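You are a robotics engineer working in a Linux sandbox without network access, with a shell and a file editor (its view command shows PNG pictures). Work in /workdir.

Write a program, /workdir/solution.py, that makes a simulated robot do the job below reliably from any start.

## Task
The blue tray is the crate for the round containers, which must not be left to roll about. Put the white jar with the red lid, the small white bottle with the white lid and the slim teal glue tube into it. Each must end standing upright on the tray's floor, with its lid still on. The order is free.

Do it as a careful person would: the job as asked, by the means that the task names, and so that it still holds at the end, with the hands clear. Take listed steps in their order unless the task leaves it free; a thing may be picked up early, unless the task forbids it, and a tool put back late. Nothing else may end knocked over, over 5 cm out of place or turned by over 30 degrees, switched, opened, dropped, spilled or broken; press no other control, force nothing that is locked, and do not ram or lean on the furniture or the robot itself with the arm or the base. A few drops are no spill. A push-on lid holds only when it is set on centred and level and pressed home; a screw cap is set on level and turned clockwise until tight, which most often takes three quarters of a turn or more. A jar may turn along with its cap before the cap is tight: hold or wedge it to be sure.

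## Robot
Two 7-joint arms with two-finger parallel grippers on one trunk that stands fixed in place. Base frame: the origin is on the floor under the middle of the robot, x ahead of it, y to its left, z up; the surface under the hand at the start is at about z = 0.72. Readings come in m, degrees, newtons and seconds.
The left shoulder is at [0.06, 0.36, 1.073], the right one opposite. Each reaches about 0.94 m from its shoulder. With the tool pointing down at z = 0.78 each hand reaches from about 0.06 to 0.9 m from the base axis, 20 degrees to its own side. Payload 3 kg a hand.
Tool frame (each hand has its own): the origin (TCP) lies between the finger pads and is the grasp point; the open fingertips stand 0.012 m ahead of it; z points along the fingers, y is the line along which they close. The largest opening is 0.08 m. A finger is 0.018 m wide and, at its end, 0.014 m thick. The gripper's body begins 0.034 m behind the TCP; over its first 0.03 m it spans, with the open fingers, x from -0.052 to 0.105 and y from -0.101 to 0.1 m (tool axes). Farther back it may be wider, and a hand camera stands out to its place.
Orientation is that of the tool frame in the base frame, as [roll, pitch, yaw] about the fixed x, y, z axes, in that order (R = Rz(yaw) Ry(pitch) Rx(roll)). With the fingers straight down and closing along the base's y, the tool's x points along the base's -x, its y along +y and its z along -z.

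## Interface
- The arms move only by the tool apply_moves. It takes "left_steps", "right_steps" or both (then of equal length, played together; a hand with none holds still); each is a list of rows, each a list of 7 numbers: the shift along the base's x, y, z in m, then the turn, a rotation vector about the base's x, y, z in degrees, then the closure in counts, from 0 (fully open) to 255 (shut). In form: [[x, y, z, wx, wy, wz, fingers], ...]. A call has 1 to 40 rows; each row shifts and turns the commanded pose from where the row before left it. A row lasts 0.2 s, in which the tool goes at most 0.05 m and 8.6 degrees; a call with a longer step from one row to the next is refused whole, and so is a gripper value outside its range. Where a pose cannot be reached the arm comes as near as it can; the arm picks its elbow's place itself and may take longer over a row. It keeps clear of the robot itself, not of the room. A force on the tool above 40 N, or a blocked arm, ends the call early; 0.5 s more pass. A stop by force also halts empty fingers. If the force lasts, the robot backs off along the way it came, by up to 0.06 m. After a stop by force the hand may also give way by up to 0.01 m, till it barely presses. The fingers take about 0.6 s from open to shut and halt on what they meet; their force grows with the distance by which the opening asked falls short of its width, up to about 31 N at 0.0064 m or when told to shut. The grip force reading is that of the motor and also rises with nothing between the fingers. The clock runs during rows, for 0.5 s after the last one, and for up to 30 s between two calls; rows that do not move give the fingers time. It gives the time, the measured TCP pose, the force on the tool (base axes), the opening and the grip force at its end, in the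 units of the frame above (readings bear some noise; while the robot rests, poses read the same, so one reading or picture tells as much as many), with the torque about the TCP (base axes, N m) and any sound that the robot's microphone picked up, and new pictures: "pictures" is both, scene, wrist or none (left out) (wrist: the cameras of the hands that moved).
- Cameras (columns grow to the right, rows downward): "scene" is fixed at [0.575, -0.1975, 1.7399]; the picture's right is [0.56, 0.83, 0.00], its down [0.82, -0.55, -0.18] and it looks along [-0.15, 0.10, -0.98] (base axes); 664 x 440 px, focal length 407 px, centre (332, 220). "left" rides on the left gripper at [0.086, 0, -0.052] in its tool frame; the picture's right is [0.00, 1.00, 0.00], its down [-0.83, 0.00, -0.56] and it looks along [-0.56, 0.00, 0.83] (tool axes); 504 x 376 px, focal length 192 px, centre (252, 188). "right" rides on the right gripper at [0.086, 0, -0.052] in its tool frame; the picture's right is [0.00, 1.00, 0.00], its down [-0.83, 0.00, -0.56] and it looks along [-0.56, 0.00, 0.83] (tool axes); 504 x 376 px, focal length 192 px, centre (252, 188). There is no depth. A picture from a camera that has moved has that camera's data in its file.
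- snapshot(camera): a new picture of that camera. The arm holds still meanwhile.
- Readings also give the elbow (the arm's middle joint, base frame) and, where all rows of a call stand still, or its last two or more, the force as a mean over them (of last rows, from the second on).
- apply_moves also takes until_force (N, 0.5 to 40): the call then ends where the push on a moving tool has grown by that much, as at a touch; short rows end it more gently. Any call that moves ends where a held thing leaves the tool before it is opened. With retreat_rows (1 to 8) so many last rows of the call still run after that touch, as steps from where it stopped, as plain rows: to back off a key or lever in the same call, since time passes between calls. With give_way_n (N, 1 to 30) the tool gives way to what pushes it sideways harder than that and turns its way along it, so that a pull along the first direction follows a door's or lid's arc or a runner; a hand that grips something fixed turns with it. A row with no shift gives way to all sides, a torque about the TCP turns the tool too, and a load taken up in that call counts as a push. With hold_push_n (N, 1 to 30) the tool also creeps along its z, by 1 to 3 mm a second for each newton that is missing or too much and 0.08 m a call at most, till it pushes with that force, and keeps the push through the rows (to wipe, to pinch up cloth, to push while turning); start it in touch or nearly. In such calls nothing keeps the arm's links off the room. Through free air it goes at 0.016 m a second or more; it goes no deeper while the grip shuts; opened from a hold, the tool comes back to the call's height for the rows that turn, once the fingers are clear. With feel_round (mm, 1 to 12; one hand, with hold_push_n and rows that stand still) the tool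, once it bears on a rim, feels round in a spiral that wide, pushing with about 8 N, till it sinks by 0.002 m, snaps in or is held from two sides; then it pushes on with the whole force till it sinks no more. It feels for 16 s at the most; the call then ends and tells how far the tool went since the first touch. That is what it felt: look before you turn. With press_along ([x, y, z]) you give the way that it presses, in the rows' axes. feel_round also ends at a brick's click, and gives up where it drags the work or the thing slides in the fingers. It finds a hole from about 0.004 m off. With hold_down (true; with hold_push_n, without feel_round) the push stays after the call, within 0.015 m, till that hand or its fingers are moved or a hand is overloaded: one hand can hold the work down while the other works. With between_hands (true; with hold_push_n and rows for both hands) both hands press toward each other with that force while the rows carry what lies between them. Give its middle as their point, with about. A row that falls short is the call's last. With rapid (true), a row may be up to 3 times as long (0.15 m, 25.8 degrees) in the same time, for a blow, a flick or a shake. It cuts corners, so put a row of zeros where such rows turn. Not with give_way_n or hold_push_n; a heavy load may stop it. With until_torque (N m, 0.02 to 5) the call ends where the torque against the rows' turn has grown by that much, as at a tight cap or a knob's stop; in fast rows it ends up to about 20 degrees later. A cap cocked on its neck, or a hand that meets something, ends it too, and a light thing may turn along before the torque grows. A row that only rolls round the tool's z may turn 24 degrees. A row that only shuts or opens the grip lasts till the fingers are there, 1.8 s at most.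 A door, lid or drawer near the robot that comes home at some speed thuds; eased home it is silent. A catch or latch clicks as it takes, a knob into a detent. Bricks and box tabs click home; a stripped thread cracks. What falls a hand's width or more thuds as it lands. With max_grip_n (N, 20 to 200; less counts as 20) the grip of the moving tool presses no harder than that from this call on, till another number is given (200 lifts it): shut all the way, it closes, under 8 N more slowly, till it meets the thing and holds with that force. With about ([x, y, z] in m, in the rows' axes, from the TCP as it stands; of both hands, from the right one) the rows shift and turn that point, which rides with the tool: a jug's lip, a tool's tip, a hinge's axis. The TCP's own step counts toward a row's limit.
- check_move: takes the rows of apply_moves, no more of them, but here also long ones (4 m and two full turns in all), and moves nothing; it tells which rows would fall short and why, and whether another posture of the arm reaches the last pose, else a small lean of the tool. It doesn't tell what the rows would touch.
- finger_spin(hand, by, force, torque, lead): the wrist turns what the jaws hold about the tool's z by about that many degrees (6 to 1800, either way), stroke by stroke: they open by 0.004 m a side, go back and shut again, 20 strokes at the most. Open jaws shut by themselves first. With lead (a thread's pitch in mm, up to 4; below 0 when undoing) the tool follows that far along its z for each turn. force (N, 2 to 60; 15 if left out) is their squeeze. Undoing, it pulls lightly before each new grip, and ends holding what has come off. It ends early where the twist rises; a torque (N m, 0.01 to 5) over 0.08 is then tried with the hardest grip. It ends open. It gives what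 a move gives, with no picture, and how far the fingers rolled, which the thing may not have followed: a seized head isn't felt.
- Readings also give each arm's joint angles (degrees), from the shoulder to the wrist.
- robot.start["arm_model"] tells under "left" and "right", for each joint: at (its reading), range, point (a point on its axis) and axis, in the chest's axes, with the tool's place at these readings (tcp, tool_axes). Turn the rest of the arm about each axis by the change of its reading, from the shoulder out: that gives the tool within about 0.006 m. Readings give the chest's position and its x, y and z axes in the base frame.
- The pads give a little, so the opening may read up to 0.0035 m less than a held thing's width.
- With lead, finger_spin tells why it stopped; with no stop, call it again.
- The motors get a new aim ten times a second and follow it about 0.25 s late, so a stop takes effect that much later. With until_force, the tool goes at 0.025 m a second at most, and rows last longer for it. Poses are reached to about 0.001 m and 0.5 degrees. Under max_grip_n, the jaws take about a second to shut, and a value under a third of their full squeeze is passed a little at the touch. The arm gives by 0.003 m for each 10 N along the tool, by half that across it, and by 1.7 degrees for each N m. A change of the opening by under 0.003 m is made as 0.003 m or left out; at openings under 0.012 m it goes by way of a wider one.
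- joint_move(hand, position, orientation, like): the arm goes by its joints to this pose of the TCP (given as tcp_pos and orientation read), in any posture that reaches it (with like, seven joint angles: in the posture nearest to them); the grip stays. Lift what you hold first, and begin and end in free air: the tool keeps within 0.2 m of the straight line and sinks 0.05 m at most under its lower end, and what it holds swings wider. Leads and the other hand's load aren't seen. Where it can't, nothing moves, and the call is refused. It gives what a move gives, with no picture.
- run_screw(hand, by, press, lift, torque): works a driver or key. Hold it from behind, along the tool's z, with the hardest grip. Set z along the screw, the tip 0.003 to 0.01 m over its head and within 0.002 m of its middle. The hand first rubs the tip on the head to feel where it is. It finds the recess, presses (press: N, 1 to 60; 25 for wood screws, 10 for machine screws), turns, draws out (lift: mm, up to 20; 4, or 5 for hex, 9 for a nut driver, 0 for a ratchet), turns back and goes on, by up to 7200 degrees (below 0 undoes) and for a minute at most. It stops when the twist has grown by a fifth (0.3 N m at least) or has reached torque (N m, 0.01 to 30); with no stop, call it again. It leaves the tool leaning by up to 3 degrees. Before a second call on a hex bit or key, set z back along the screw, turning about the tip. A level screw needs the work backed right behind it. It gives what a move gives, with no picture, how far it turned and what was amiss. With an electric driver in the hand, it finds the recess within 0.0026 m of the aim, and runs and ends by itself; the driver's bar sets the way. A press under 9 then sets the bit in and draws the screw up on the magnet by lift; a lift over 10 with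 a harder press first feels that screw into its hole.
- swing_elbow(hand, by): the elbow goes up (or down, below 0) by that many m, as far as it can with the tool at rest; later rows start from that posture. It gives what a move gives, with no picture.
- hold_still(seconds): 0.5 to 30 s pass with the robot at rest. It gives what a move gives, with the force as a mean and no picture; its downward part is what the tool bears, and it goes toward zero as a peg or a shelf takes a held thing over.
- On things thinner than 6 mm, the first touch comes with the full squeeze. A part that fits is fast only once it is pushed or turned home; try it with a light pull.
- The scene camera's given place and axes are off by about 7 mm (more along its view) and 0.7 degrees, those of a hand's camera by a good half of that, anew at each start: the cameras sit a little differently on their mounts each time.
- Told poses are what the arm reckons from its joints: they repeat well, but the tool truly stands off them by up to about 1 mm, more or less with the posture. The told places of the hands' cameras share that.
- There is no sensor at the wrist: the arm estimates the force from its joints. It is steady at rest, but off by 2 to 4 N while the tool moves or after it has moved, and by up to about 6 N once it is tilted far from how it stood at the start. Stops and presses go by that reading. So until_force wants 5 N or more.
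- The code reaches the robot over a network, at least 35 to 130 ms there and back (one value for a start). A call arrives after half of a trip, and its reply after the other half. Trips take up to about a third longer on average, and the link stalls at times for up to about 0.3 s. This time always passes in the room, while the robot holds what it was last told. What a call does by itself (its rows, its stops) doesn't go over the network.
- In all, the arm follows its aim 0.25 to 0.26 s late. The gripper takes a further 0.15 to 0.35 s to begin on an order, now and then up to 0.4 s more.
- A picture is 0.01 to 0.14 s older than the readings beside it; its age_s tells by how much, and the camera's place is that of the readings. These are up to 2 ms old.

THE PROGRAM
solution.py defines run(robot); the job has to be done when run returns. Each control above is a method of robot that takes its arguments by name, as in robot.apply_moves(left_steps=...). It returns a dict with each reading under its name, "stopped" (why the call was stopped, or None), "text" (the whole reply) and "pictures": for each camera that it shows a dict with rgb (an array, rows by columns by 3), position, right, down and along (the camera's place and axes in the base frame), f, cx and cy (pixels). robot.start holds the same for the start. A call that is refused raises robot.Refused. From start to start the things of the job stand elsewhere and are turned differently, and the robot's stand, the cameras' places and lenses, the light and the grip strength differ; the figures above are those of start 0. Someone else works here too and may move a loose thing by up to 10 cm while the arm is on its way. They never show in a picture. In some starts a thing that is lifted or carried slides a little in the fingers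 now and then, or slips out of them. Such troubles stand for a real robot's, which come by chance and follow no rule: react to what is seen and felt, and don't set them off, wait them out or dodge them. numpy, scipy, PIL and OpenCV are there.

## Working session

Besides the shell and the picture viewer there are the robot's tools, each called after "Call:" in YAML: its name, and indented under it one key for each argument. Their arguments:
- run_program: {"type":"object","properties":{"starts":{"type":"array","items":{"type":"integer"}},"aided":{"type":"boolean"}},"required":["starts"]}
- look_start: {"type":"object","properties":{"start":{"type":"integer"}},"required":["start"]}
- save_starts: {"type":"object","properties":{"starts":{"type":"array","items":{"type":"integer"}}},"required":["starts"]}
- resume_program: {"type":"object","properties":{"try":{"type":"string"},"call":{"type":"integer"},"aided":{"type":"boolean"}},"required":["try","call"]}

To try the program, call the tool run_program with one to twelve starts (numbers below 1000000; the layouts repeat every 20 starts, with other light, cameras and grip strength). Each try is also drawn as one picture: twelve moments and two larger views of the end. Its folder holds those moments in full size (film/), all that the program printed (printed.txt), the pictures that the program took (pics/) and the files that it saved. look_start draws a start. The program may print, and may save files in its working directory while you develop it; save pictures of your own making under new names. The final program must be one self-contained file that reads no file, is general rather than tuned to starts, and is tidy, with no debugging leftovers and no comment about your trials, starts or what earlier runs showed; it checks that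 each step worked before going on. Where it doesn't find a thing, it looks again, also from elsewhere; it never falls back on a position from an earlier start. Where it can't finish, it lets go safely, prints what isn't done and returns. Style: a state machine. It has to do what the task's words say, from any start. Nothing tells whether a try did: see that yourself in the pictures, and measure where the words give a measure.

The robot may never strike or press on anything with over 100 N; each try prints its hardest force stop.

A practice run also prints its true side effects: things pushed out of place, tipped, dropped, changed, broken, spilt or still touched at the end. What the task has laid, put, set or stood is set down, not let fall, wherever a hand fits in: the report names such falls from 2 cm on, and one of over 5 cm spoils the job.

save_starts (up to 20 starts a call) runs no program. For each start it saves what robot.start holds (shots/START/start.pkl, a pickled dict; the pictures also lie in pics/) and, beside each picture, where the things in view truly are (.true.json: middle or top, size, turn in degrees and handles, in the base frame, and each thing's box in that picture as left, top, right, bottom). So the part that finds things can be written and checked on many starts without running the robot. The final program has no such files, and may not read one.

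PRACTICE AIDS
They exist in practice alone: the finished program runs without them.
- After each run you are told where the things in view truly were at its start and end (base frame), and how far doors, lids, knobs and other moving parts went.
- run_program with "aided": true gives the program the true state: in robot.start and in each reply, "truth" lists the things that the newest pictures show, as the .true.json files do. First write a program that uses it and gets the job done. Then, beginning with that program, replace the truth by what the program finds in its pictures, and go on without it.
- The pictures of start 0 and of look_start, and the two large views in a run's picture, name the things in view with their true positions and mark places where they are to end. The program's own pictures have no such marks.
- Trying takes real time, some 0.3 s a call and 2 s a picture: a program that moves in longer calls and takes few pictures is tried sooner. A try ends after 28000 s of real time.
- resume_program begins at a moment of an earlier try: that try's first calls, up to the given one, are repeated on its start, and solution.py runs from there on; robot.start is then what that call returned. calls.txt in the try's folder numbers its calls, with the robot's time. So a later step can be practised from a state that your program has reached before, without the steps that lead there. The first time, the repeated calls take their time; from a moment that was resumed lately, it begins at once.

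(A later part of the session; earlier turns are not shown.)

View /workdir/dev/a.png

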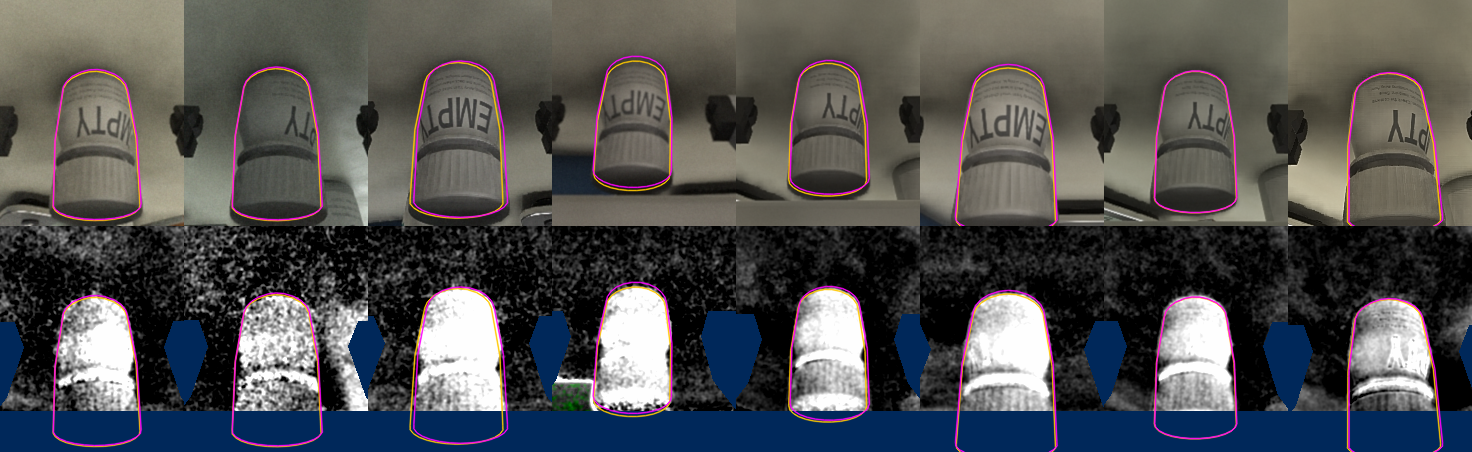

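```bash
cd /workdir && wc -l dev/main.py && sed -n 1,420p dev/main.py
```

```text
939 dev/main.py
"""Stands the jar, the glue tube and the small bottle upright in the blue tray.

The right arm does the work. Its hand camera finds the things by fitting their outlines to the
colours in the pictures, and a state machine (Job) moves one container at a time.
"""
import itertools
from collections import Counter
from dataclasses import dataclass
from enum import Enum, auto

import cv2
import numpy as np
from scipy.ndimage import percentile_filter
from scipy.optimize import differential_evolution, minimize
from scipy.spatial.transform import Rotation

UP = np.array([0.0, 0.0, 1.0])
CIRCLE = np.array([[np.cos(a), np.sin(a)] for a in np.arange(24) * np.pi / 12])
CORNERS = np.array([[1, 1], [-1, 1], [-1, -1], [1, -1]])

BENCH_Z = 0.72
FLOOR_Z, RIM_Z = BENCH_Z + 0.004, BENCH_Z + 0.040
TRAY_FLOOR, TRAY_RIM = np.array([0.089, 0.114]), np.array([0.100, 0.125])    # half sizes

SHOULDER, REACH = np.array([0.06, -0.36]), 0.795    # in plan, with the fingers pointing down
WRIST_RANGE = np.radians(100)                       # either way from the arm's bearing
RIGHTING_YAW = np.radians(-70)                      # a yaw at which the hand can tilt far both ways
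FULL_OPENING = 0.08
PAD_MARK = np.array([0.0035, 0.0, 0.013])           # midway between the pads' tips, in tool axes
TRAVEL_Z = BENCH_Z + 0.17
LEFT_REST, RIGHT_REST = (0.33, 0.50, 1.08), (0.40, -0.30, 1.05)
LOOKOUTS = ((0.38, -0.16, 1.03), (0.38, 0.02, 1.03), (0.46, 0.16, 0.98), (0.54, 0.04, 0.98),
            (0.52, -0.14, 0.98), (0.44, -0.28, 0.98), (0.30, -0.20, 1.00), (0.28, -0.04, 1.00),
            (0.32, 0.14, 1.00))

WHITE, RED, TEAL, BLUE, BENCH, SEEN = range(6)      # the layers of a View
FOUND = 0.55                                        # the least match that counts as a sighting
LEAST_ROOM = 0.003                                  # the least clearance that a move may have
MOST_TRIES, MOST_SURVEYS, MOST_TROUBLES = 10, 30, 15


# ---------------------------------------------------------------- the things

@dataclass(frozen=True)
class Kind:
    """A container: its body and its lid as (height, radius) rings above its foot."""
    name: str
    body: tuple
    lid: tuple
    lid_colour: int
    lid_weight: float    # the lid's share in recognising it

    @property
    def radius(self):
        return max(radius for _, radius in self.body + self.lid)

    @property
    def height(self):
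        return self.lid[-1][0]

    @property
    def grip(self):
        """The height of the deepest grip that keeps the palm off the lid."""
        return self.height - 0.027

    @property
    def narrow_opening(self):
        return 2 * self.radius + 0.014

    @property
    def lean(self):
        """How far the hand leans in taking it from the side, so that it can be stood on its foot."""
        return np.radians(30 if self.height < 0.06 else 20)


KINDS = (
    Kind('jar', ((0, .027), (.004, .030), (.046, .030), (.055, .026)),
         ((.055, .0263), (.0695, .0263), (.071, .025)), RED, 0.5),
    Kind('glue tube', ((0, .0115), (.060, .0118)),
         ((.060, .0123), (.094, .0123), (.097, .010)), TEAL, 0.8),
    Kind('bottle', ((0, .016), (.003, .0185), (.030, .0185), (.037, .0155)),
         ((.037, .016), (.053, .0155)), WHITE, 0.0),
)


def direction(angle):
    return np.array([np.cos(angle), np.sin(angle), 0.0])


def turned(points, angle):
    """The plan of points in the axes of a frame that is turned by angle."""
    x, y = points[..., 0], points[..., 1]
    return np.stack([x * np.cos(angle) + y * np.sin(angle),
                     y * np.cos(angle) - x * np.sin(angle)], axis=-1)


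def at_height(points, z):
    plan = np.asarray(points, float)[..., :2]
    return np.concatenate([plan, np.full_like(plan[..., :1], z)], axis=-1)


def plan_distance(a, b):
    return np.linalg.norm(a[..., :2] - b[..., :2], axis=-1)


@dataclass
class Container:
    kind: Kind
    foot: np.ndarray
    axis: np.ndarray

    @property
    def upright(self):
        return self.axis[2] > 0.95

    @property
    def middle(self):
        return self.at(self.kind.height / 2)

    @property
    def bottom(self):
        return self.shell()[:, 2].min()

    @property
    def grip_point(self):
        return self.at(self.kind.grip) if self.upright else self.at(0.58 * self.kind.height) + 0.005 * UP

    def at(self, height):
        return self.foot + height * self.axis

    def moved(self, shift, turn=np.eye(3)):
        return Container(self.kind, turn @ self.foot + shift, turn @ self.axis)

    def shell(self, part=None, grow=0.0):
        """Points on the surface of a part (by default of the whole), grown all round."""
        rings = np.array(part or self.kind.body + self.kind.lid, float)
        rings[:, 0] += grow * np.sign(rings[:, 0] - rings[:, 0].mean())
        rings[:, 1] += grow
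        x, y, z = self.axis * np.copysign(1, self.axis[2])
        across = np.array([[1 - x * x / (1 + z), -x * y / (1 + z), -x],
                           [-x * y / (1 + z), 1 - y * y / (1 + z), -y]])
        points = rings[:, :1, None] * self.axis + rings[:, 1:, None] * (CIRCLE @ across)
        return self.foot + points.reshape(-1, 3)

    def balls(self):
        """Centres and radius of a row of balls that stands in for it as an obstacle."""
        kind = self.kind
        heights = np.linspace(kind.radius / 2, kind.height - kind.radius / 2, 5)
        return self.foot[..., None, :] + heights[:, None] * self.axis, kind.radius


@dataclass
class Tray:
    centre: np.ndarray
    yaw: float

    def room(self, points):
        """How far the points lie inside the edge of its floor."""
        return np.min(TRAY_FLOOR - np.abs(turned(points[..., :2] - self.centre, self.yaw)), axis=-1)

    def holds(self, thing):
        return thing.upright and self.room(thing.foot) > 0

    def place(self, local, z):
        return at_height(turned(local, -self.yaw) + self.centre, z)

    def shell(self, grow=0.0):
        rounded = CIRCLE[::2] * (0.012 + grow)
        return np.vstack([self.place((CORNERS[:, None] * (half - 0.012) + rounded).reshape(-1, 2), z)
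                          for half, z in ((TRAY_RIM, RIM_Z), (TRAY_FLOOR + 0.002, BENCH_Z))])

    def balls(self):
        """Centres and radius of a ring of balls that stands in for its rim."""
        corners = CORNERS * (TRAY_RIM - 0.002)
        sides = np.linspace(corners, np.roll(corners, 1, axis=0), 12, endpoint=False)
        return self.place(sides.reshape(-1, 2), RIM_Z - 0.004), 0.005


@dataclass
class Bench:
    """The near right corner of the bench, whose two edges bound the work."""
    corner: np.ndarray
    yaw: float

    def room(self, points):
        """How far the points lie inside those edges."""
        return np.min(turned(points[..., :2] - self.corner, self.yaw), axis=-1)


# ---------------------------------------------------------------- seeing

def tool_pose(reply, hand='right'):
    turn = Rotation.from_euler('xyz', reply[hand + '_orientation'], degrees=True)
    return np.array(reply[hand + '_tcp_pos']), turn.as_matrix()


def chroma(rgb):
    """The log ratios of red and of blue to green, which shading leaves alone."""
    level = np.log(cv2.GaussianBlur(rgb.astype(np.float32), (0, 0), 1.0) + 4)
    return level[..., [0, 2]] - level[..., [1]]


def bounce_tint(r, b):
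    """How much yellower the bench makes its own shade, as a smooth field of blue chroma."""
    shade = np.where((np.abs(r) < 0.08) & (np.abs(b) < 0.08), b, 0)
    coarse = np.minimum(cv2.resize(shade, None, fx=1 / 8, fy=1 / 8, interpolation=cv2.INTER_AREA), 0)
    return cv2.resize(cv2.GaussianBlur(percentile_filter(coarse, 20, 17), (0, 0), 2), b.shape[::-1])


class View:
    """A picture of the right hand's camera as layers of evidence for colours, from -1 to 1."""

    def __init__(self, reply, bench_tint=0.0, mount_error=np.zeros(3)):
        picture = reply['pictures']['right']
        self.rgb = picture['rgb']
        self.tcp, self.tool = tool_pose(reply)
        self.gap = reply['right_finger_gap']
        self.origin = np.array(picture['position']) + self.tool @ mount_error
        self.axes = np.column_stack([picture['right'], picture['down'], picture['along']])
        self.f, self.centre = picture['f'], np.array([picture['cx'], picture['cy']]) - 0.5

        r, b = np.moveaxis(chroma(self.rgb) - bench_tint, 2, 0)
        b = b - bounce_tint(r, b)
        white = np.minimum.reduce([(b - .024) / .025, (.3 - b) / .1, (.2 - np.abs(r + .03)) / .1])
        red = np.minimum((r - .4) / .2, (b + .35) / .1)
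        teal = np.minimum((-r - .24) / .12, (.3 - b) / .08)
        blue = np.minimum((b - .3) / .1, (-r - .15) / .1)
        bare = np.minimum((.025 - np.abs(b)) / .01, (.06 - np.abs(r)) / .02)
        bench = np.maximum(bare, np.minimum(blue, 0))    # the tray says nothing of what is under it
        self.layers = np.float32(np.clip(np.dstack([white, red, teal, blue, bench, np.ones_like(r)]), -1, 1))

        self.layers[int(self.centre[1] + 0.77 * self.f):] = 0    # the palm
        for side in (-1, 1):
            finger = [(x, side * (self.gap / 2 + y), z) for x in (-.011, .011)
                      for y, z in ((0, .013), (.016, .013), (0, -.012), (.012, -.036), (.042, -.036))]
            self.hide(self.tcp + finger @ self.tool.T)

    def project(self, points):
        local = (points - self.origin) @ self.axes
        return np.float32(local[..., :2] / np.maximum(local[..., 2:], 0.01) * self.f + self.centre)

    def on_ray(self, point, z):
        """The point at height z that lines up with point in the picture."""
        return self.origin + (point - self.origin) * (z - self.origin[2]) / (point[2] - self.origin[2])

    def outline(self, points):
        return cv2.convexHull(self.project(points))[:, 0]

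    def hide(self, points):
        """Discards the evidence within the outline of something that is accounted for."""
        mask = np.zeros(self.layers.shape[:2], np.uint8)
        cv2.fillConvexPoly(mask, np.int32(np.round(self.outline(points))), 1)
        self.layers[mask > 0] = 0
        self.row_sums = np.cumsum(np.pad(self.layers, ((0, 0), (1, 0), (0, 0))), axis=1)

    def sums(self, points):
        """The sum of each layer within the outline of points."""
        ring = self.outline(points)
        ring = np.roll(ring, -ring[:, 1].argmin(), axis=0)
        last = ring[:, 1].argmax()
        top, bottom = np.clip(ring[[0, last], 1], 0, len(self.layers) - 1)
        rows = top + (bottom - top) * (np.arange(48) + 0.5) / 48
        sides = ring[:last + 1], np.vstack([ring[:1], ring[:last - 1:-1]])
        columns = np.sort([np.interp(rows, side[:, 1], side[:, 0]) for side in sides], axis=0)
        left, right = cv2.remap(self.row_sums, np.float32(columns + 0.5), np.float32([rows, rows]),
                                cv2.INTER_LINEAR, borderMode=cv2.BORDER_REPLICATE)
        return (right - left).mean(axis=0) * (bottom - top)

    def share_seen(self, points):
        return self.sums(points)[SEEN] / max(cv2.contourArea(self.outline(points)), 1)

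    def patches(self, layer, radius, z, bench):
        """The places at height z over the bench that best show a patch of that colour and size."""
        cell = 0.005
        grid = at_height(np.dstack(np.meshgrid(np.arange(0.1, 1.0, cell), np.arange(-0.6, 0.6, cell))), z)
        plan = cv2.remap(self.layers[..., layer] + self.layers[..., SEEN], self.project(grid), None,
                         cv2.INTER_LINEAR)
        inner, outer = (cv2.GaussianBlur(plan, (0, 0), k * radius / cell) for k in (0.6, 1.6))
        patch = inner - outer
        peak = (patch == cv2.dilate(patch, np.ones((5, 5)))) & (patch > 0.1) & (bench.room(grid) > -0.08)
        return grid[peak][np.argsort(-patch[peak])[:10]]


def find_mount_error(views):
    """How far the camera sits off its told place, in tool axes, from where it sees the open pads."""
    view, zoom, reach = views[0], 4, 35
    bright = np.float32(np.max([each.rgb.max(axis=2) for each in views], axis=0))
    bright = cv2.GaussianBlur(bright, (0, 0), 0.7)
    rays = []
    for side in (-1, 1):
        pad = view.tcp + view.tool @ (0, side * (view.gap / 2 + 0.005), 0)
        u, v = np.int32(view.project(pad)) - reach
        window = cv2.resize(bright[v:v + 2 * reach, u:u + 2 * reach], None, fx=zoom, fy=zoom)
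        black, behind = np.percentile(window, [5, 75])
        dark = cv2.morphologyEx(np.uint8(window < 0.65 * black + 0.35 * behind), cv2.MORPH_OPEN,
                                np.ones((4 * zoom + 1,) * 2))
        blobs = cv2.connectedComponentsWithStats(dark)[2][1:]
        if not len(blobs):
            return None
        left, top, width, _, _ = blobs[blobs[:, 4].argmax()] / zoom
        tip = np.array([u + left + (width if side < 0 else 0), v + top]) - 0.5
        rays.append(view.tool.T @ view.axes @ np.append((tip - view.centre) / view.f, 1))
    span = rays[1] - rays[0]
    to_mark = np.mean(rays, axis=0) * view.gap / span[1]
    error = PAD_MARK - to_mark - view.tool.T @ (view.origin - view.tcp)
    return error if np.linalg.norm(error) < 0.022 and abs(span[0]) < 0.015 else None


def climb(score, start, step):
    """The local maximum of score near start, as (value, place)."""
    simplex = np.vstack([start, start + step * np.eye(len(start))])
    result = minimize(lambda place: -score(place), start, method='Nelder-Mead',
                      options={'initial_simplex': simplex, 'xatol': 2e-4, 'fatol': np.inf})
    return -result.fun, result.x


def best_of(fits):
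    return max(fits, key=lambda fit: fit[0], default=(-1, None))


def contrast(inside, around, layer):
    """How much more of a colour lies inside an outline than round it, from -1 to 1."""
    least = 5 + 0.1 * abs(inside[SEEN] + around[SEEN])
    within, without = (np.clip(sums[layer] / max(sums[SEEN], least), -1, 1) for sums in (inside, around))
    return (within - without) / 2


def container_match(view, thing):
    """How well the view shows that container there, from -1 to 1."""
    kind = thing.kind
    whole = view.sums(thing.shell())
    around = view.sums(thing.shell(grow=0.006)) - whole
    match = contrast(whole, around, WHITE)
    if kind.lid_weight:
        lid_in_front = (view.origin - thing.at(kind.lid[0][0])) @ thing.axis > 0
        lid = view.sums(thing.shell(kind.lid)) if lid_in_front else whole - view.sums(thing.shell(kind.body))
        around_lid = view.sums(thing.shell(kind.lid, grow=0.006)) - lid
        match = kind.lid_weight * contrast(lid, around_lid, kind.lid_colour) \
            + (1 - kind.lid_weight) * contrast(whole - lid, around, WHITE)
    return match * min(1, view.share_seen(thing.shell()) / 0.6)


def find_container(views, kind, bench, tray):
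    """The place, standing or lying, where all the views best show that kind: (match, container)."""
    def resting(place):
        z = FLOOR_Z if tray.room(place) > 0 else BENCH_Z
        if len(place) == 2:
            return Container(kind, at_height(place, z), UP)
        axis = direction(place[2] / kind.height)
        return Container(kind, at_height(place, z + kind.radius) - axis * kind.height / 2, axis)

    def score(place):
        return np.mean([container_match(view, resting(place)) for view in views])

    mark = (kind.lid[0][0] * bool(kind.lid_weight) + kind.height) / 2    # height of its colour patch
    standing, lying = [], []
    for patch in views[-1].patches(kind.lid_colour, kind.radius, BENCH_Z + mark, bench):
        standing.append(patch[:2])
        for heading in np.arange(8) * np.pi / 4:
            middle = views[-1].on_ray(patch, BENCH_Z + kind.radius) - direction(heading) * (mark - kind.height / 2)
            lying.append(at_height(middle, heading * kind.height))
    fits = [climb(score, place, 0.005) for places, count in ((standing, 2), (lying, 3))
            for place in sorted(places, key=score, reverse=True)[:count]]
    return best_of((match, resting(place)) for match, place in fits
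                   if bench.room(place) > -0.03 and plan_distance(place, SHOULDER) < REACH + 0.15)


def find_slide(view, thing):
    """How far the held container has slid down from where it was gripped: (match, distance)."""
    return best_of((container_match(view, thing.moved(-slide * UP)), slide)
                   for slide in np.arange(-0.004, 0.045, 0.001))


def tray_match(view, tray):
    inside = view.sums(tray.shell())
    around = view.sums(tray.shell(grow=0.015)) - inside
    return contrast(inside, around, BLUE) * min(1, view.share_seen(tray.shell()) / 0.3)


def find_tray(views, bench):
    """The place where all the views best show the tray: (match, tray)."""
    def tray_at(place):
        return Tray(place[:2], place[2] / 0.1)

    def score(place):
        return np.mean([tray_match(view, tray_at(place)) for view in views])

    fits = [climb(score, at_height(patch, yaw * 0.1), 0.02)
            for patch in views[-1].patches(BLUE, 0.08, RIM_Z, bench)[:2] for yaw in np.arange(4) * np.pi / 4]
    return best_of((match, tray_at(place)) for match, place in fits if bench.room(place) > 0)


def find_bench_tint(views):
    """The chroma of the bench, from views of the surface under the hand."""
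    grid = np.dstack(np.meshgrid(np.linspace(0.38, 0.52, 30), np.linspace(-0.18, 0.18, 60)))
    samples = [cv2.remap(chroma(view.rgb), view.project(at_height(grid, BENCH_Z)), None, cv2.INTER_LINEAR)
               for view in views]
    return np.median(samples, axis=(0, 1, 2))


def find_bench(view):
    """The corner that takes in most of the bench's colour and least else."""
    def score(place):
        near, right, skew = place
        plan = [(near, right), (0.65, right + skew * (0.65 - near) / 0.3),
                (0.65, 0.2), (near - skew * (0.2 - right) / 0.3, 0.2)]
        return view.sums(at_height(plan, BENCH_Z))[BENCH]

    place = np.array([0.35, -0.15, 0.0])
    for step in (-0.05, 0.01):
        _, place = climb(score, place, step)
    return Bench(place[:2], np.arctan(place[2] / 0.3))


# ---------------------------------------------------------------- planning

@dataclass
class Pose:
    """A pose of the tool. At yaw 0 its camera is nearest the robot; tilt raises the camera."""
    tcp: np.ndarray
```

```bash
cd /workdir && sed -n 420,1000p dev/main.py
```

```text
    tcp: np.ndarray
    yaw: float = 0.0
    tilt: float = 0.0

    @staticmethod
    def of(tcp, tool):
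        return Pose(tcp, np.arctan2(-tool[0, 1], tool[1, 1]), np.arctan2(tool[2, 0], -tool[2, 2]))

    @property
    def tool(self):
        return Rotation.from_euler('yz', [self.tilt, self.yaw]).as_matrix() * (-1, 1, -1)

    def at_height(self, z):
        return Pose(at_height(self.tcp, z), self.yaw, self.tilt)

    def shifted(self, shift):
        return Pose(self.tcp + shift, self.yaw, self.tilt)


def bearing(points):
    """The direction from the shoulder to the points, which is the wrist's easiest yaw."""
    return np.arctan2(points[..., 1] - SHOULDER[1], points[..., 0] - SHOULDER[0])


def hand_room(pose, opening, obstacle):
    """The hand's clearance from an obstacle. The pose may hold arrays of places and yaws."""
    centres, radius = obstacle.balls()
    offset = centres - pose.tcp[..., None, :]
    ahead, y = np.moveaxis(turned(offset, np.asarray(pose.yaw)[..., None]), -1, 0)
    x = offset[..., 2] * np.sin(pose.tilt) - ahead * np.cos(pose.tilt)
    z = -offset[..., 2] * np.cos(pose.tilt) - ahead * np.sin(pose.tilt)
    boxes = ((-.010, .010, opening / 2 + .016, -.005, .012),    # x range, half width and z range of
             (-.012, .012, opening / 2 + .028, -.020, -.005),   # fingertips, fingers, links and palm
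             (-.014, .014, opening / 2 + .044, -.034, -.020),
             (-.052, .105, .101, -.350, -.034))
    distances = [np.sqrt((x - np.clip(x, x0, x1)) ** 2 + (y - np.clip(y, -half, half)) ** 2
                         + (z - np.clip(z, z0, z1)) ** 2).min(axis=-1) for x0, x1, half, z0, z1 in boxes]
    return np.min(distances, axis=0) - radius


def risk(rooms):
    """A cost that grows steeply as any of the clearances shrinks."""
    return sum(np.exp(np.minimum(-room / 0.008, 30)) for room in rooms)


def plan_grasp(thing, obstacles):
    """The grasp of a standing container with most room for the hand: (cost, room, pose)."""
    poses = Pose(thing.grip_point, bearing(thing.foot) + np.linspace(-WRIST_RANGE, WRIST_RANGE, 21))
    rooms = [hand_room(poses, FULL_OPENING, obstacle) for obstacle in obstacles]
    costs = risk(rooms) + 0.03 * poses.yaw ** 2
    best = costs.argmin()
    return costs[best], np.min(rooms, axis=0)[best], Pose(poses.tcp, poses.yaw[best])


def fallen_moves(thing, obstacles):
    """Ways to deal with a lying container, best first, as (grasp, opening, yaw and tilt at release).

    The first stands it up at once. The others lay it down where that can be done next.
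    """
    lean, easiest = thing.kind.lean, bearing(thing.middle)
    heading = np.arctan2(thing.axis[1], thing.axis[0])
    for yaw, tilt, release in ((heading + np.pi, -lean, (RIGHTING_YAW, np.pi / 2 - lean)),
                               (heading + np.pi, 0.0, (RIGHTING_YAW, 0.0)),
                               (heading, 0.0, (RIGHTING_YAW + np.pi, 0.0))):
        twist = (yaw - easiest + np.pi) % (2 * np.pi) - np.pi
        grasp = Pose(thing.grip_point, easiest + twist, tilt)
        for opening in (min(FULL_OPENING, 2 * thing.kind.radius + 0.03), thing.kind.narrow_opening):
            if abs(twist) < WRIST_RANGE + 0.2 and min(hand_room(grasp, opening, each) for each in obstacles) > 0:
                yield grasp, opening, release
                break


def bench_spots(kind, bench, obstacles, views):
    """Bare places on the bench with room to stand that kind up, best first."""
    grid = np.dstack(np.meshgrid(np.arange(0.08, 0.32, 0.03), np.arange(0.08, 0.45, 0.03))).reshape(-1, 2)
    spots = at_height(turned(grid, -bench.yaw) + bench.corner, BENCH_Z)
    rooms = [hand_room(Pose(spots + kind.radius * UP, RIGHTING_YAW, tilt), FULL_OPENING, obstacle) - 0.01
             for tilt in (-kind.lean, np.pi / 2 - kind.lean) for obstacle in obstacles]
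    sums = np.array([sum(view.sums(spot + at_height(0.11 * CIRCLE, 0)) for view in views) for spot in spots])
    costs = risk(rooms) - sums[:, BENCH] / (sums[:, SEEN] + 100)
    return [spots[i] for i in np.argsort(costs) if np.min(rooms, axis=0)[i] > 0]


def spot_rooms(thing, yaw, tray, bench, others):
    """The clearances that matter in standing a container in the tray with the hand at that yaw."""
    kind = thing.kind
    pose = Pose(thing.at(kind.grip), yaw)
    far_side = np.sort(tray.place(CORNERS * TRAY_RIM, RIM_Z)[:, 0])[2:].mean()
    palm_front = thing.foot[..., 0] + 0.052 * np.abs(np.cos(yaw)) + 0.101 * np.abs(np.sin(yaw))
    rooms = [tray.room(thing.foot) - kind.radius,
             bench.room(thing.foot) - 0.005,    # an overhanging tray must not be pressed on
             REACH + 0.01 - plan_distance(thing.foot, SHOULDER),
             far_side + 0.02 - palm_front]      # what stands beyond the tray is not mapped
    rooms += [hand_room(pose, kind.narrow_opening, obstacle) for obstacle in [tray] + others]
    rooms += [plan_distance(other.balls()[0], thing.foot[..., None, :]).min(axis=-1)
              - kind.radius - other.kind.radius for other in others]
    return rooms


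def plan_spots(kinds, tray, bench, others):
    """Spots for standing the kinds in the tray in that order: (cost, room, the first spot)."""
    def spots(values):
        for kind, (u, v, twist) in zip(kinds, np.split(values, len(kinds))):
            foot = tray.place(np.stack([u, v], axis=-1) * (TRAY_FLOOR - kind.radius), FLOOR_Z)
            yield Container(kind, foot, UP), bearing(foot) + twist * WRIST_RANGE

    def rooms(values):
        standing = list(others)
        for thing, yaw in spots(values):
            yield from spot_rooms(thing, yaw, tray, bench, standing)
            standing.append(thing)

    def cost(values):
        return risk(rooms(values)) + sum(0.03 * yaw ** 2 for _, yaw in spots(values))

    result = differential_evolution(cost, [(-1, 1)] * 3 * len(kinds), maxiter=120, tol=0.02, seed=0,
                                    polish=False, updating='deferred', vectorized=True)
    first, yaw = next(spots(result.x))
    return result.fun, min(rooms(result.x)), Pose(first.foot, yaw)


# ---------------------------------------------------------------- moving

class Interrupted(Exception):
    """A move did not end as it should."""


class Arm:
    """The right arm, moved along straight lines."""

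    def __init__(self, robot):
        self.robot, self.reply, self.closure = robot, robot.start, 0

    @property
    def pose(self):
        return Pose.of(*tool_pose(self.reply))

    @property
    def gap(self):
        return self.reply['right_finger_gap']

    def rows(self, target, step, hand='right'):
        tcp, tool = tool_pose(self.reply, hand)
        start = Pose.of(tcp, tool)
        turn = np.array([target.yaw - start.yaw, target.tilt - start.tilt])
        count = int(max(np.linalg.norm(target.tcp - tcp) / step, np.linalg.norm(turn) / np.radians(7))) + 1
        rows = []
        for share in np.arange(1, count + 1) / count:
            before, tool = tool, Pose(tcp, *((start.yaw, start.tilt) + share * turn)).tool
            twist = Rotation.from_matrix(tool @ before.T).as_rotvec(degrees=True)
            rows.append([*map(float, (target.tcp - tcp) / count), *map(float, twist), self.closure])
        return rows

    def play(self, rows, **options):
        """Plays the rows and tells why they were stopped, if they were."""
        for first in range(0, len(rows), 40):
            self.reply = self.robot.apply_moves(right_steps=rows[first:first + 40], **options)
            if self.reply['stopped']:
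                return self.reply['stopped']
        return None

    def park_left(self):
        self.reply = self.robot.apply_moves(left_steps=self.rows(Pose(np.array(LEFT_REST)), 0.04, 'left'))

    def move(self, target, step=0.04, within=0.004):
        """Goes to the target through free air, and corrects once if it ends farther off than within."""
        for _ in range(2):
            stopped = self.play(self.rows(target, step))
            if stopped:
                raise Interrupted(stopped)
            miss = np.linalg.norm(self.pose.tcp - target.tcp)
            if miss < within:
                return
        if miss > 2 * within + 0.002:
            raise Interrupted('the arm fell short')

    def reaches(self, target):
        return 'fall short' not in self.robot.check_move(right_steps=self.rows(target, 0.1))['text']

    def rise(self, z=TRAVEL_Z, step=0.025):
        if self.pose.tcp[2] < z - 0.005:
            self.move(self.pose.at_height(z), step, within=0.01)

    def feel(self, target, step):
        """Creeps to the target and tells whether something stopped it on the way."""
        return bool(self.play(self.rows(target, step), until_force=6))

    def set_opening(self, opening):
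        self.closure = int(round(255 * (1 - opening / FULL_OPENING)))
        self.play([[0.0] * 6 + [self.closure]] * 2)

    def picture(self):
        self.play([[0.0] * 6 + [self.closure]], pictures='wrist')
        return self.reply


# ---------------------------------------------------------------- the job

class State(Enum):
    PREPARE = auto()
    SURVEY = auto()
    PLAN = auto()
    APPROACH = auto()
    GRASP = auto()
    LIFT = auto()
    CARRY = auto()
    SET_DOWN = auto()
    RELEASE = auto()
    RECOVER = auto()
    PUT_BACK = auto()
    FINISH = auto()
    ENDED = auto()


@dataclass
class Move:
    """One container's way from where it is to a spot."""
    kind: Kind
    grasp: Pose
    opening: float
    spot: Pose           # the point that is to bear it, and the tool's yaw and tilt there
    later: tuple = ()    # the kinds that still need room in the tray after it


class Job:
    """The state machine: each state is the method of that name, which returns the next state."""

    def __init__(self, robot):
        self.robot, self.arm = robot, Arm(robot)
        self.bench_tint, self.mount_error = 0.0, np.zeros(3)
        self.bench, self.tray, self.bench_views = None, None, []
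        self.things = {}    # where the latest survey saw each kind
        self.move = None
        self.hold = None    # the held container as it was gripped, in tool axes
        self.slide = 0.0    # how far it has slid down since
        self.tries, self.misses = Counter(), Counter()
        self.surveys = self.troubles = 0

    def run(self):
        state = State.PREPARE
        while state is not State.ENDED and self.troubles < 2 * MOST_TROUBLES:
            try:
                state = getattr(self, state.name.lower())()
            except (Interrupted, self.robot.Refused) as trouble:
                print(f'{state.name.lower()} was interrupted: {trouble}')
                self.troubles += 1
                state = State.RECOVER
        for kind in self.waiting():
            print(f'Not done: the {kind.name} was not seen standing in the tray.')
        if not self.waiting():
            print('Done: all three containers stand in the tray.')

    # ---- what the states share

    def look(self, pose=None):
        if pose:
            self.arm.move(pose, within=0.02)
        return View(self.arm.picture(), self.bench_tint, self.mount_error)

    def others(self, *kinds):
        return [thing for kind, thing in self.things.items() if kind not in kinds]

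    def waiting(self):
        return [kind for kind in KINDS if kind not in self.things or not self.tray.holds(self.things[kind])]

    def identify(self, views, matches):
        """Notes each container that the views show better than its entry in matches."""
        for kind in KINDS:
            if self.hold and kind is self.hold.kind:
                continue
            match, thing = find_container(views, kind, self.bench, self.tray)
            if match > matches.get(kind, FOUND):
                matches[kind], self.things[kind] = match, thing
            if kind in matches:
                for view in views:
                    view.hide(self.things[kind].shell(grow=0.002))
        return matches

    def held(self, pose=None):
        """The held container with the tool at that pose, or where it is."""
        pose = pose or self.arm.pose
        return self.hold.moved(pose.tcp - self.slide * UP, pose.tool)

    def gripping(self):
        return self.hold is not None and self.arm.gap > self.hold.kind.radius

    def check_hold(self, pose=None):
        """Measures how far the container has slid in the fingers, and gives the view of the rest."""
        view = self.look(pose)
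        if not self.gripping():
            raise Interrupted(f'the {self.hold.kind.name} has left the fingers')
        match, slide = find_slide(view, self.hold.moved(view.tcp, view.tool))
        if match > FOUND / 2:
            self.slide = slide
        view.hide(self.held().shell(grow=0.003))
        return view

    def over_spot(self, z):
        """The pose that has the held container over its spot with its lowest point at z."""
        spot = self.move.spot
        thing = self.held(spot)
        return spot.shifted(at_height(spot.tcp - thing.middle, z - thing.bottom))

    def carrying_height(self):
        """A height for the held container that clears the rim and all that stands near its way."""
        move = self.move
        way = np.linspace(self.held().middle, move.spot.tcp, 50)
        swept = 0.4 if move.spot.tilt else move.kind.radius + 0.045
        tops = [other.shell()[:, 2].max() for other in self.others(move.kind)
                if plan_distance(way, other.middle).min() < swept + other.kind.radius]
        return max([RIM_Z] + tops) + 0.035

    def spot_as_planned(self, view):
        """Whether the view from over the spot shows the tray unmoved and nothing on the spot."""
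        for other in self.others(self.move.kind):
            view.hide(other.shell(grow=0.004))
        start = at_height(self.tray.centre, self.tray.yaw * 0.1)
        match, _ = climb(lambda place: tray_match(view, Tray(place[:2], place[2] / 0.1)), start, 0.01)
        unmoved = tray_match(view, self.tray) > max(FOUND, match - 0.2)
        floor = view.sums(self.move.spot.tcp + at_height(CIRCLE * (self.move.kind.radius + 0.004), 0))
        return unmoved and floor[BLUE] >= 0.6 * floor[SEEN]

    def plan_fallen(self, kind):
        """A move that brings a lying container nearer to standing, if there is one."""
        obstacles = self.others(kind) + [self.tray]
        ways = [way for way in fallen_moves(self.things[kind], obstacles) if self.arm.reaches(way[0])]
        if ways:
            grasp, opening, release = ways[self.misses[kind] % len(ways)]
            for point in bench_spots(kind, self.bench, obstacles, self.bench_views)[:15]:
                if self.arm.reaches(Pose(point + 0.03 * UP, *release)):
                    return Move(kind, grasp, opening, Pose(point, *release))
        return None

    def plan_standing(self, kinds):
        """The first move of the order and the spots that leave the hand most room, if there is one."""
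        staying, plans = self.others(*kinds), []
        for order in itertools.permutations(kinds):
            grasps = [plan_grasp(self.things[kind], self.others(*order[:count]) + [self.tray])
                      for count, kind in enumerate(order, 1)]
            cost, room, spot = plan_spots(order, self.tray, self.bench, staying)
            if min(room, grasps[0][1]) > LEAST_ROOM:
                move = Move(order[0], grasps[0][2], FULL_OPENING, spot, order[1:])
                plans.append((-cost - sum(grasp[0] for grasp in grasps), move))
        return best_of(plans)[1]

    # ---- the states

    def prepare(self):
        """Clears the left arm away, calibrates the hand camera and finds the bench and the tray."""
        self.arm.park_left()
        views = []
        for y in (0.08, -0.04, 0.02, -0.10):
            views.append(self.look(Pose(np.array([0.44, y, 1.0]), 0.0, np.radians(30))))
            error = find_mount_error(views) if len(views) > 1 else None
            if error is not None:
                self.mount_error = self.mount_error + error
                break
        self.bench_tint = find_bench_tint(views)
        for place in LOOKOUTS:
            view = self.look(Pose(np.array(place)))
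            self.bench = self.bench or find_bench(view)
            match, tray = find_tray([view], self.bench)
            if match > FOUND:
                self.tray = tray
                return State.SURVEY
        print('The blue tray was not found.')
        return State.FINISH

    def survey(self):
        """Finds everything afresh, from pairs of views: over the tray first, then over the bench."""
        self.surveys += 1
        self.things, self.bench_views = {}, []
        self.arm.rise(TRAVEL_Z + 0.07)
        outward = self.tray.centre - (0.04, 0) - SHOULDER
        middle = SHOULDER + outward * min(1, 0.69 / np.linalg.norm(outward))
        places = [at_height(middle + (0, side), TRAVEL_Z + 0.07) for side in (0.05, -0.05)] + list(LOOKOUTS)
        matches, best_tray, views = {}, (FOUND, None), []
        for place in places:
            views.append((self.check_hold if self.hold else self.look)(Pose(np.array(place))))
            if len(views) > 1:
                self.identify(views[-2:], matches)
                best_tray = best_of([best_tray, find_tray(views[-2:], self.bench)])
                self.tray = best_tray[1] or self.tray
            if best_tray[1] and not self.waiting():
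                return State.FINISH
            if best_tray[1] and len(views) >= 4 and len(matches) + bool(self.hold) == len(KINDS):
                break
        self.bench_views = views[2:]
        return State.PLAN if best_tray[1] and self.surveys < MOST_SURVEYS else State.FINISH

    def plan(self):
        """Chooses the next move, or a new spot for the container that is already in the hand."""
        if self.hold:
            order = (self.move.kind,) + self.move.later
            _, room, self.move.spot = plan_spots(order, self.tray, self.bench, self.others(*order))
            return State.CARRY if room > LEAST_ROOM and self.hold_is_upright() else State.PUT_BACK
        kinds = [kind for kind in self.waiting() if kind in self.things and self.tries[kind] < MOST_TRIES]
        standing = [kind for kind in kinds if self.things[kind].upright]
        moves = itertools.chain((self.plan_fallen(kind) for kind in kinds if kind not in standing),
                                (self.plan_standing(some) for count in range(len(standing), 0, -1)
                                 for some in itertools.combinations(standing, count)))
        self.move = next(filter(None, moves), None)
        if not self.move:
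            return State.FINISH
        self.tries[self.move.kind] += 1
        return State.APPROACH

    def hold_is_upright(self):
        return self.held(Pose(np.zeros(3))).upright

    def approach(self):
        """Comes over the container and makes sure from two heights that all is as planned."""
        move, planned = self.move, self.things[self.move.kind]
        above = Pose(move.grasp.tcp, move.grasp.yaw)
        views = [self.look(above.at_height(TRAVEL_Z + 0.02))]
        match, thing = find_container(views, move.kind, self.bench, self.tray)
        if match < FOUND or plan_distance(thing.middle, planned.middle) > 0.04:
            return State.SURVEY
        views.append(self.look(above.shifted(0.065 * UP)))
        if move.kind not in self.identify(views, {}):
            return State.SURVEY
        thing = self.things[move.kind]
        if plan_distance(thing.middle, planned.middle) > 0.02 or thing.axis @ planned.axis < 0.85:
            return State.PLAN
        swing = 0.0 if thing.upright else np.arcsin(np.cross(planned.axis, thing.axis)[2])
        move.grasp = Pose(thing.grip_point, move.grasp.yaw + swing, move.grasp.tilt)
        room = min(hand_room(move.grasp, move.opening, each) for each in self.others(move.kind) + [self.tray])
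        return State.GRASP if room > 0 else State.PLAN

    def grasp(self):
        """Feels its way down round the container, looks once more, and shuts the fingers."""
        move, thing = self.move, self.things[self.move.kind]
        self.misses[move.kind] += 1
        self.arm.set_opening(move.opening)
        self.arm.move(move.grasp.at_height(self.arm.pose.tcp[2]), within=0.0015)
        if self.arm.feel(move.grasp, 0.005) and self.arm.pose.tcp[2] > move.grasp.tcp[2] + 0.004:
            raise Interrupted('the hand met something on the way down')
        view = self.look()
        match, shift = climb(lambda d: container_match(view, thing.moved(at_height(d, 0))), np.zeros(2), 0.004)
        if match < 0.7 * FOUND or np.linalg.norm(shift) > 0.01:
            raise Interrupted(f'the {move.kind.name} is not between the fingers')
        thing = thing.moved(at_height(shift, 0))
        if plan_distance(thing.grip_point, view.tcp) > 0.002:
            self.arm.move(move.grasp.shifted(at_height(shift, 0)).at_height(view.tcp[2]))
        self.arm.set_opening(0)
        if abs(self.arm.gap - 2 * move.kind.radius) > 0.006:
            self.arm.set_opening(move.opening)
            raise Interrupted(f'the grip is not as wide as the {move.kind.name}')
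        self.misses[move.kind] -= 1
        move.grasp = self.arm.pose
        centred = np.diag([1, 0, 1]) @ move.grasp.tool.T
        self.hold, self.slide = thing.moved(-centred @ move.grasp.tcp, centred), 0.0
        del self.things[move.kind]
        return State.LIFT

    def lift(self):
        """Lifts the container to carrying height, making up for any slide in the fingers."""
        for _ in range(3):
            self.arm.move(self.arm.pose.shifted(UP * (self.carrying_height() - self.held().bottom)), 0.02)
            self.check_hold()
            if self.held().bottom > self.carrying_height() - 0.006:
                break
        return State.CARRY

    def carry(self):
        """Brings it over its spot, and makes sure that it is still held and the spot still free."""
        self.arm.move(self.over_spot(max(self.carrying_height(), self.held().bottom)), 0.03)
        view = self.check_hold()
        in_tray = self.tray.room(self.move.spot.tcp) > 0
        return State.SURVEY if in_tray and not self.spot_as_planned(view) else State.SET_DOWN

    def set_down(self):
        """Lowers it till it touches, which has to be at the height of what is to bear it."""
        z = self.move.spot.tcp[2]
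        self.arm.move(self.over_spot(self.held().bottom), within=0.0015)
        if not (self.arm.feel(self.over_spot(z + 0.008), 0.005) or self.arm.feel(self.over_spot(z - 0.035), 0.002)):
            raise Interrupted('nothing was felt under the container')
        self.check_hold()
        if abs(self.held().bottom - z) > 0.009:
            raise Interrupted('the container touched down at the wrong height')
        return State.RELEASE

    def release(self):
        """Opens just enough, and draws the fingers off along their length."""
        self.arm.set_opening(self.hold.kind.narrow_opening)
        self.hold = None
        self.arm.move(self.arm.pose.shifted(-0.045 * self.arm.pose.tool[:, 2]), 0.01)
        self.arm.rise()
        self.arm.set_opening(FULL_OPENING)
        return State.SURVEY

    def recover(self):
        """Gets clear after a trouble, and starts again from what is then seen."""
        if not self.gripping():
            self.hold = None
            self.arm.rise()
            self.arm.set_opening(FULL_OPENING)
        if self.troubles >= MOST_TROUBLES:
            return State.FINISH
        return State.SURVEY if self.tray else State.PREPARE

    def put_back(self):
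        """Sets the held container down again where it was taken from."""
        self.arm.rise(TRAVEL_Z + 0.07)
        self.arm.move(self.move.grasp.at_height(self.arm.pose.tcp[2]))
        if not self.arm.feel(self.move.grasp.shifted(-0.01 * UP), 0.003):
            raise Interrupted('nothing was felt under the container')
        return State.RELEASE

    def finish(self):
        """Leaves the hands empty and clear of everything."""
        if self.hold:
            return State.PUT_BACK
        self.arm.rise(TRAVEL_Z + 0.07)
        self.arm.move(Pose(np.array(RIGHT_REST)), within=0.02)
        return State.ENDED


def run(robot):
    Job(robot).run()
```

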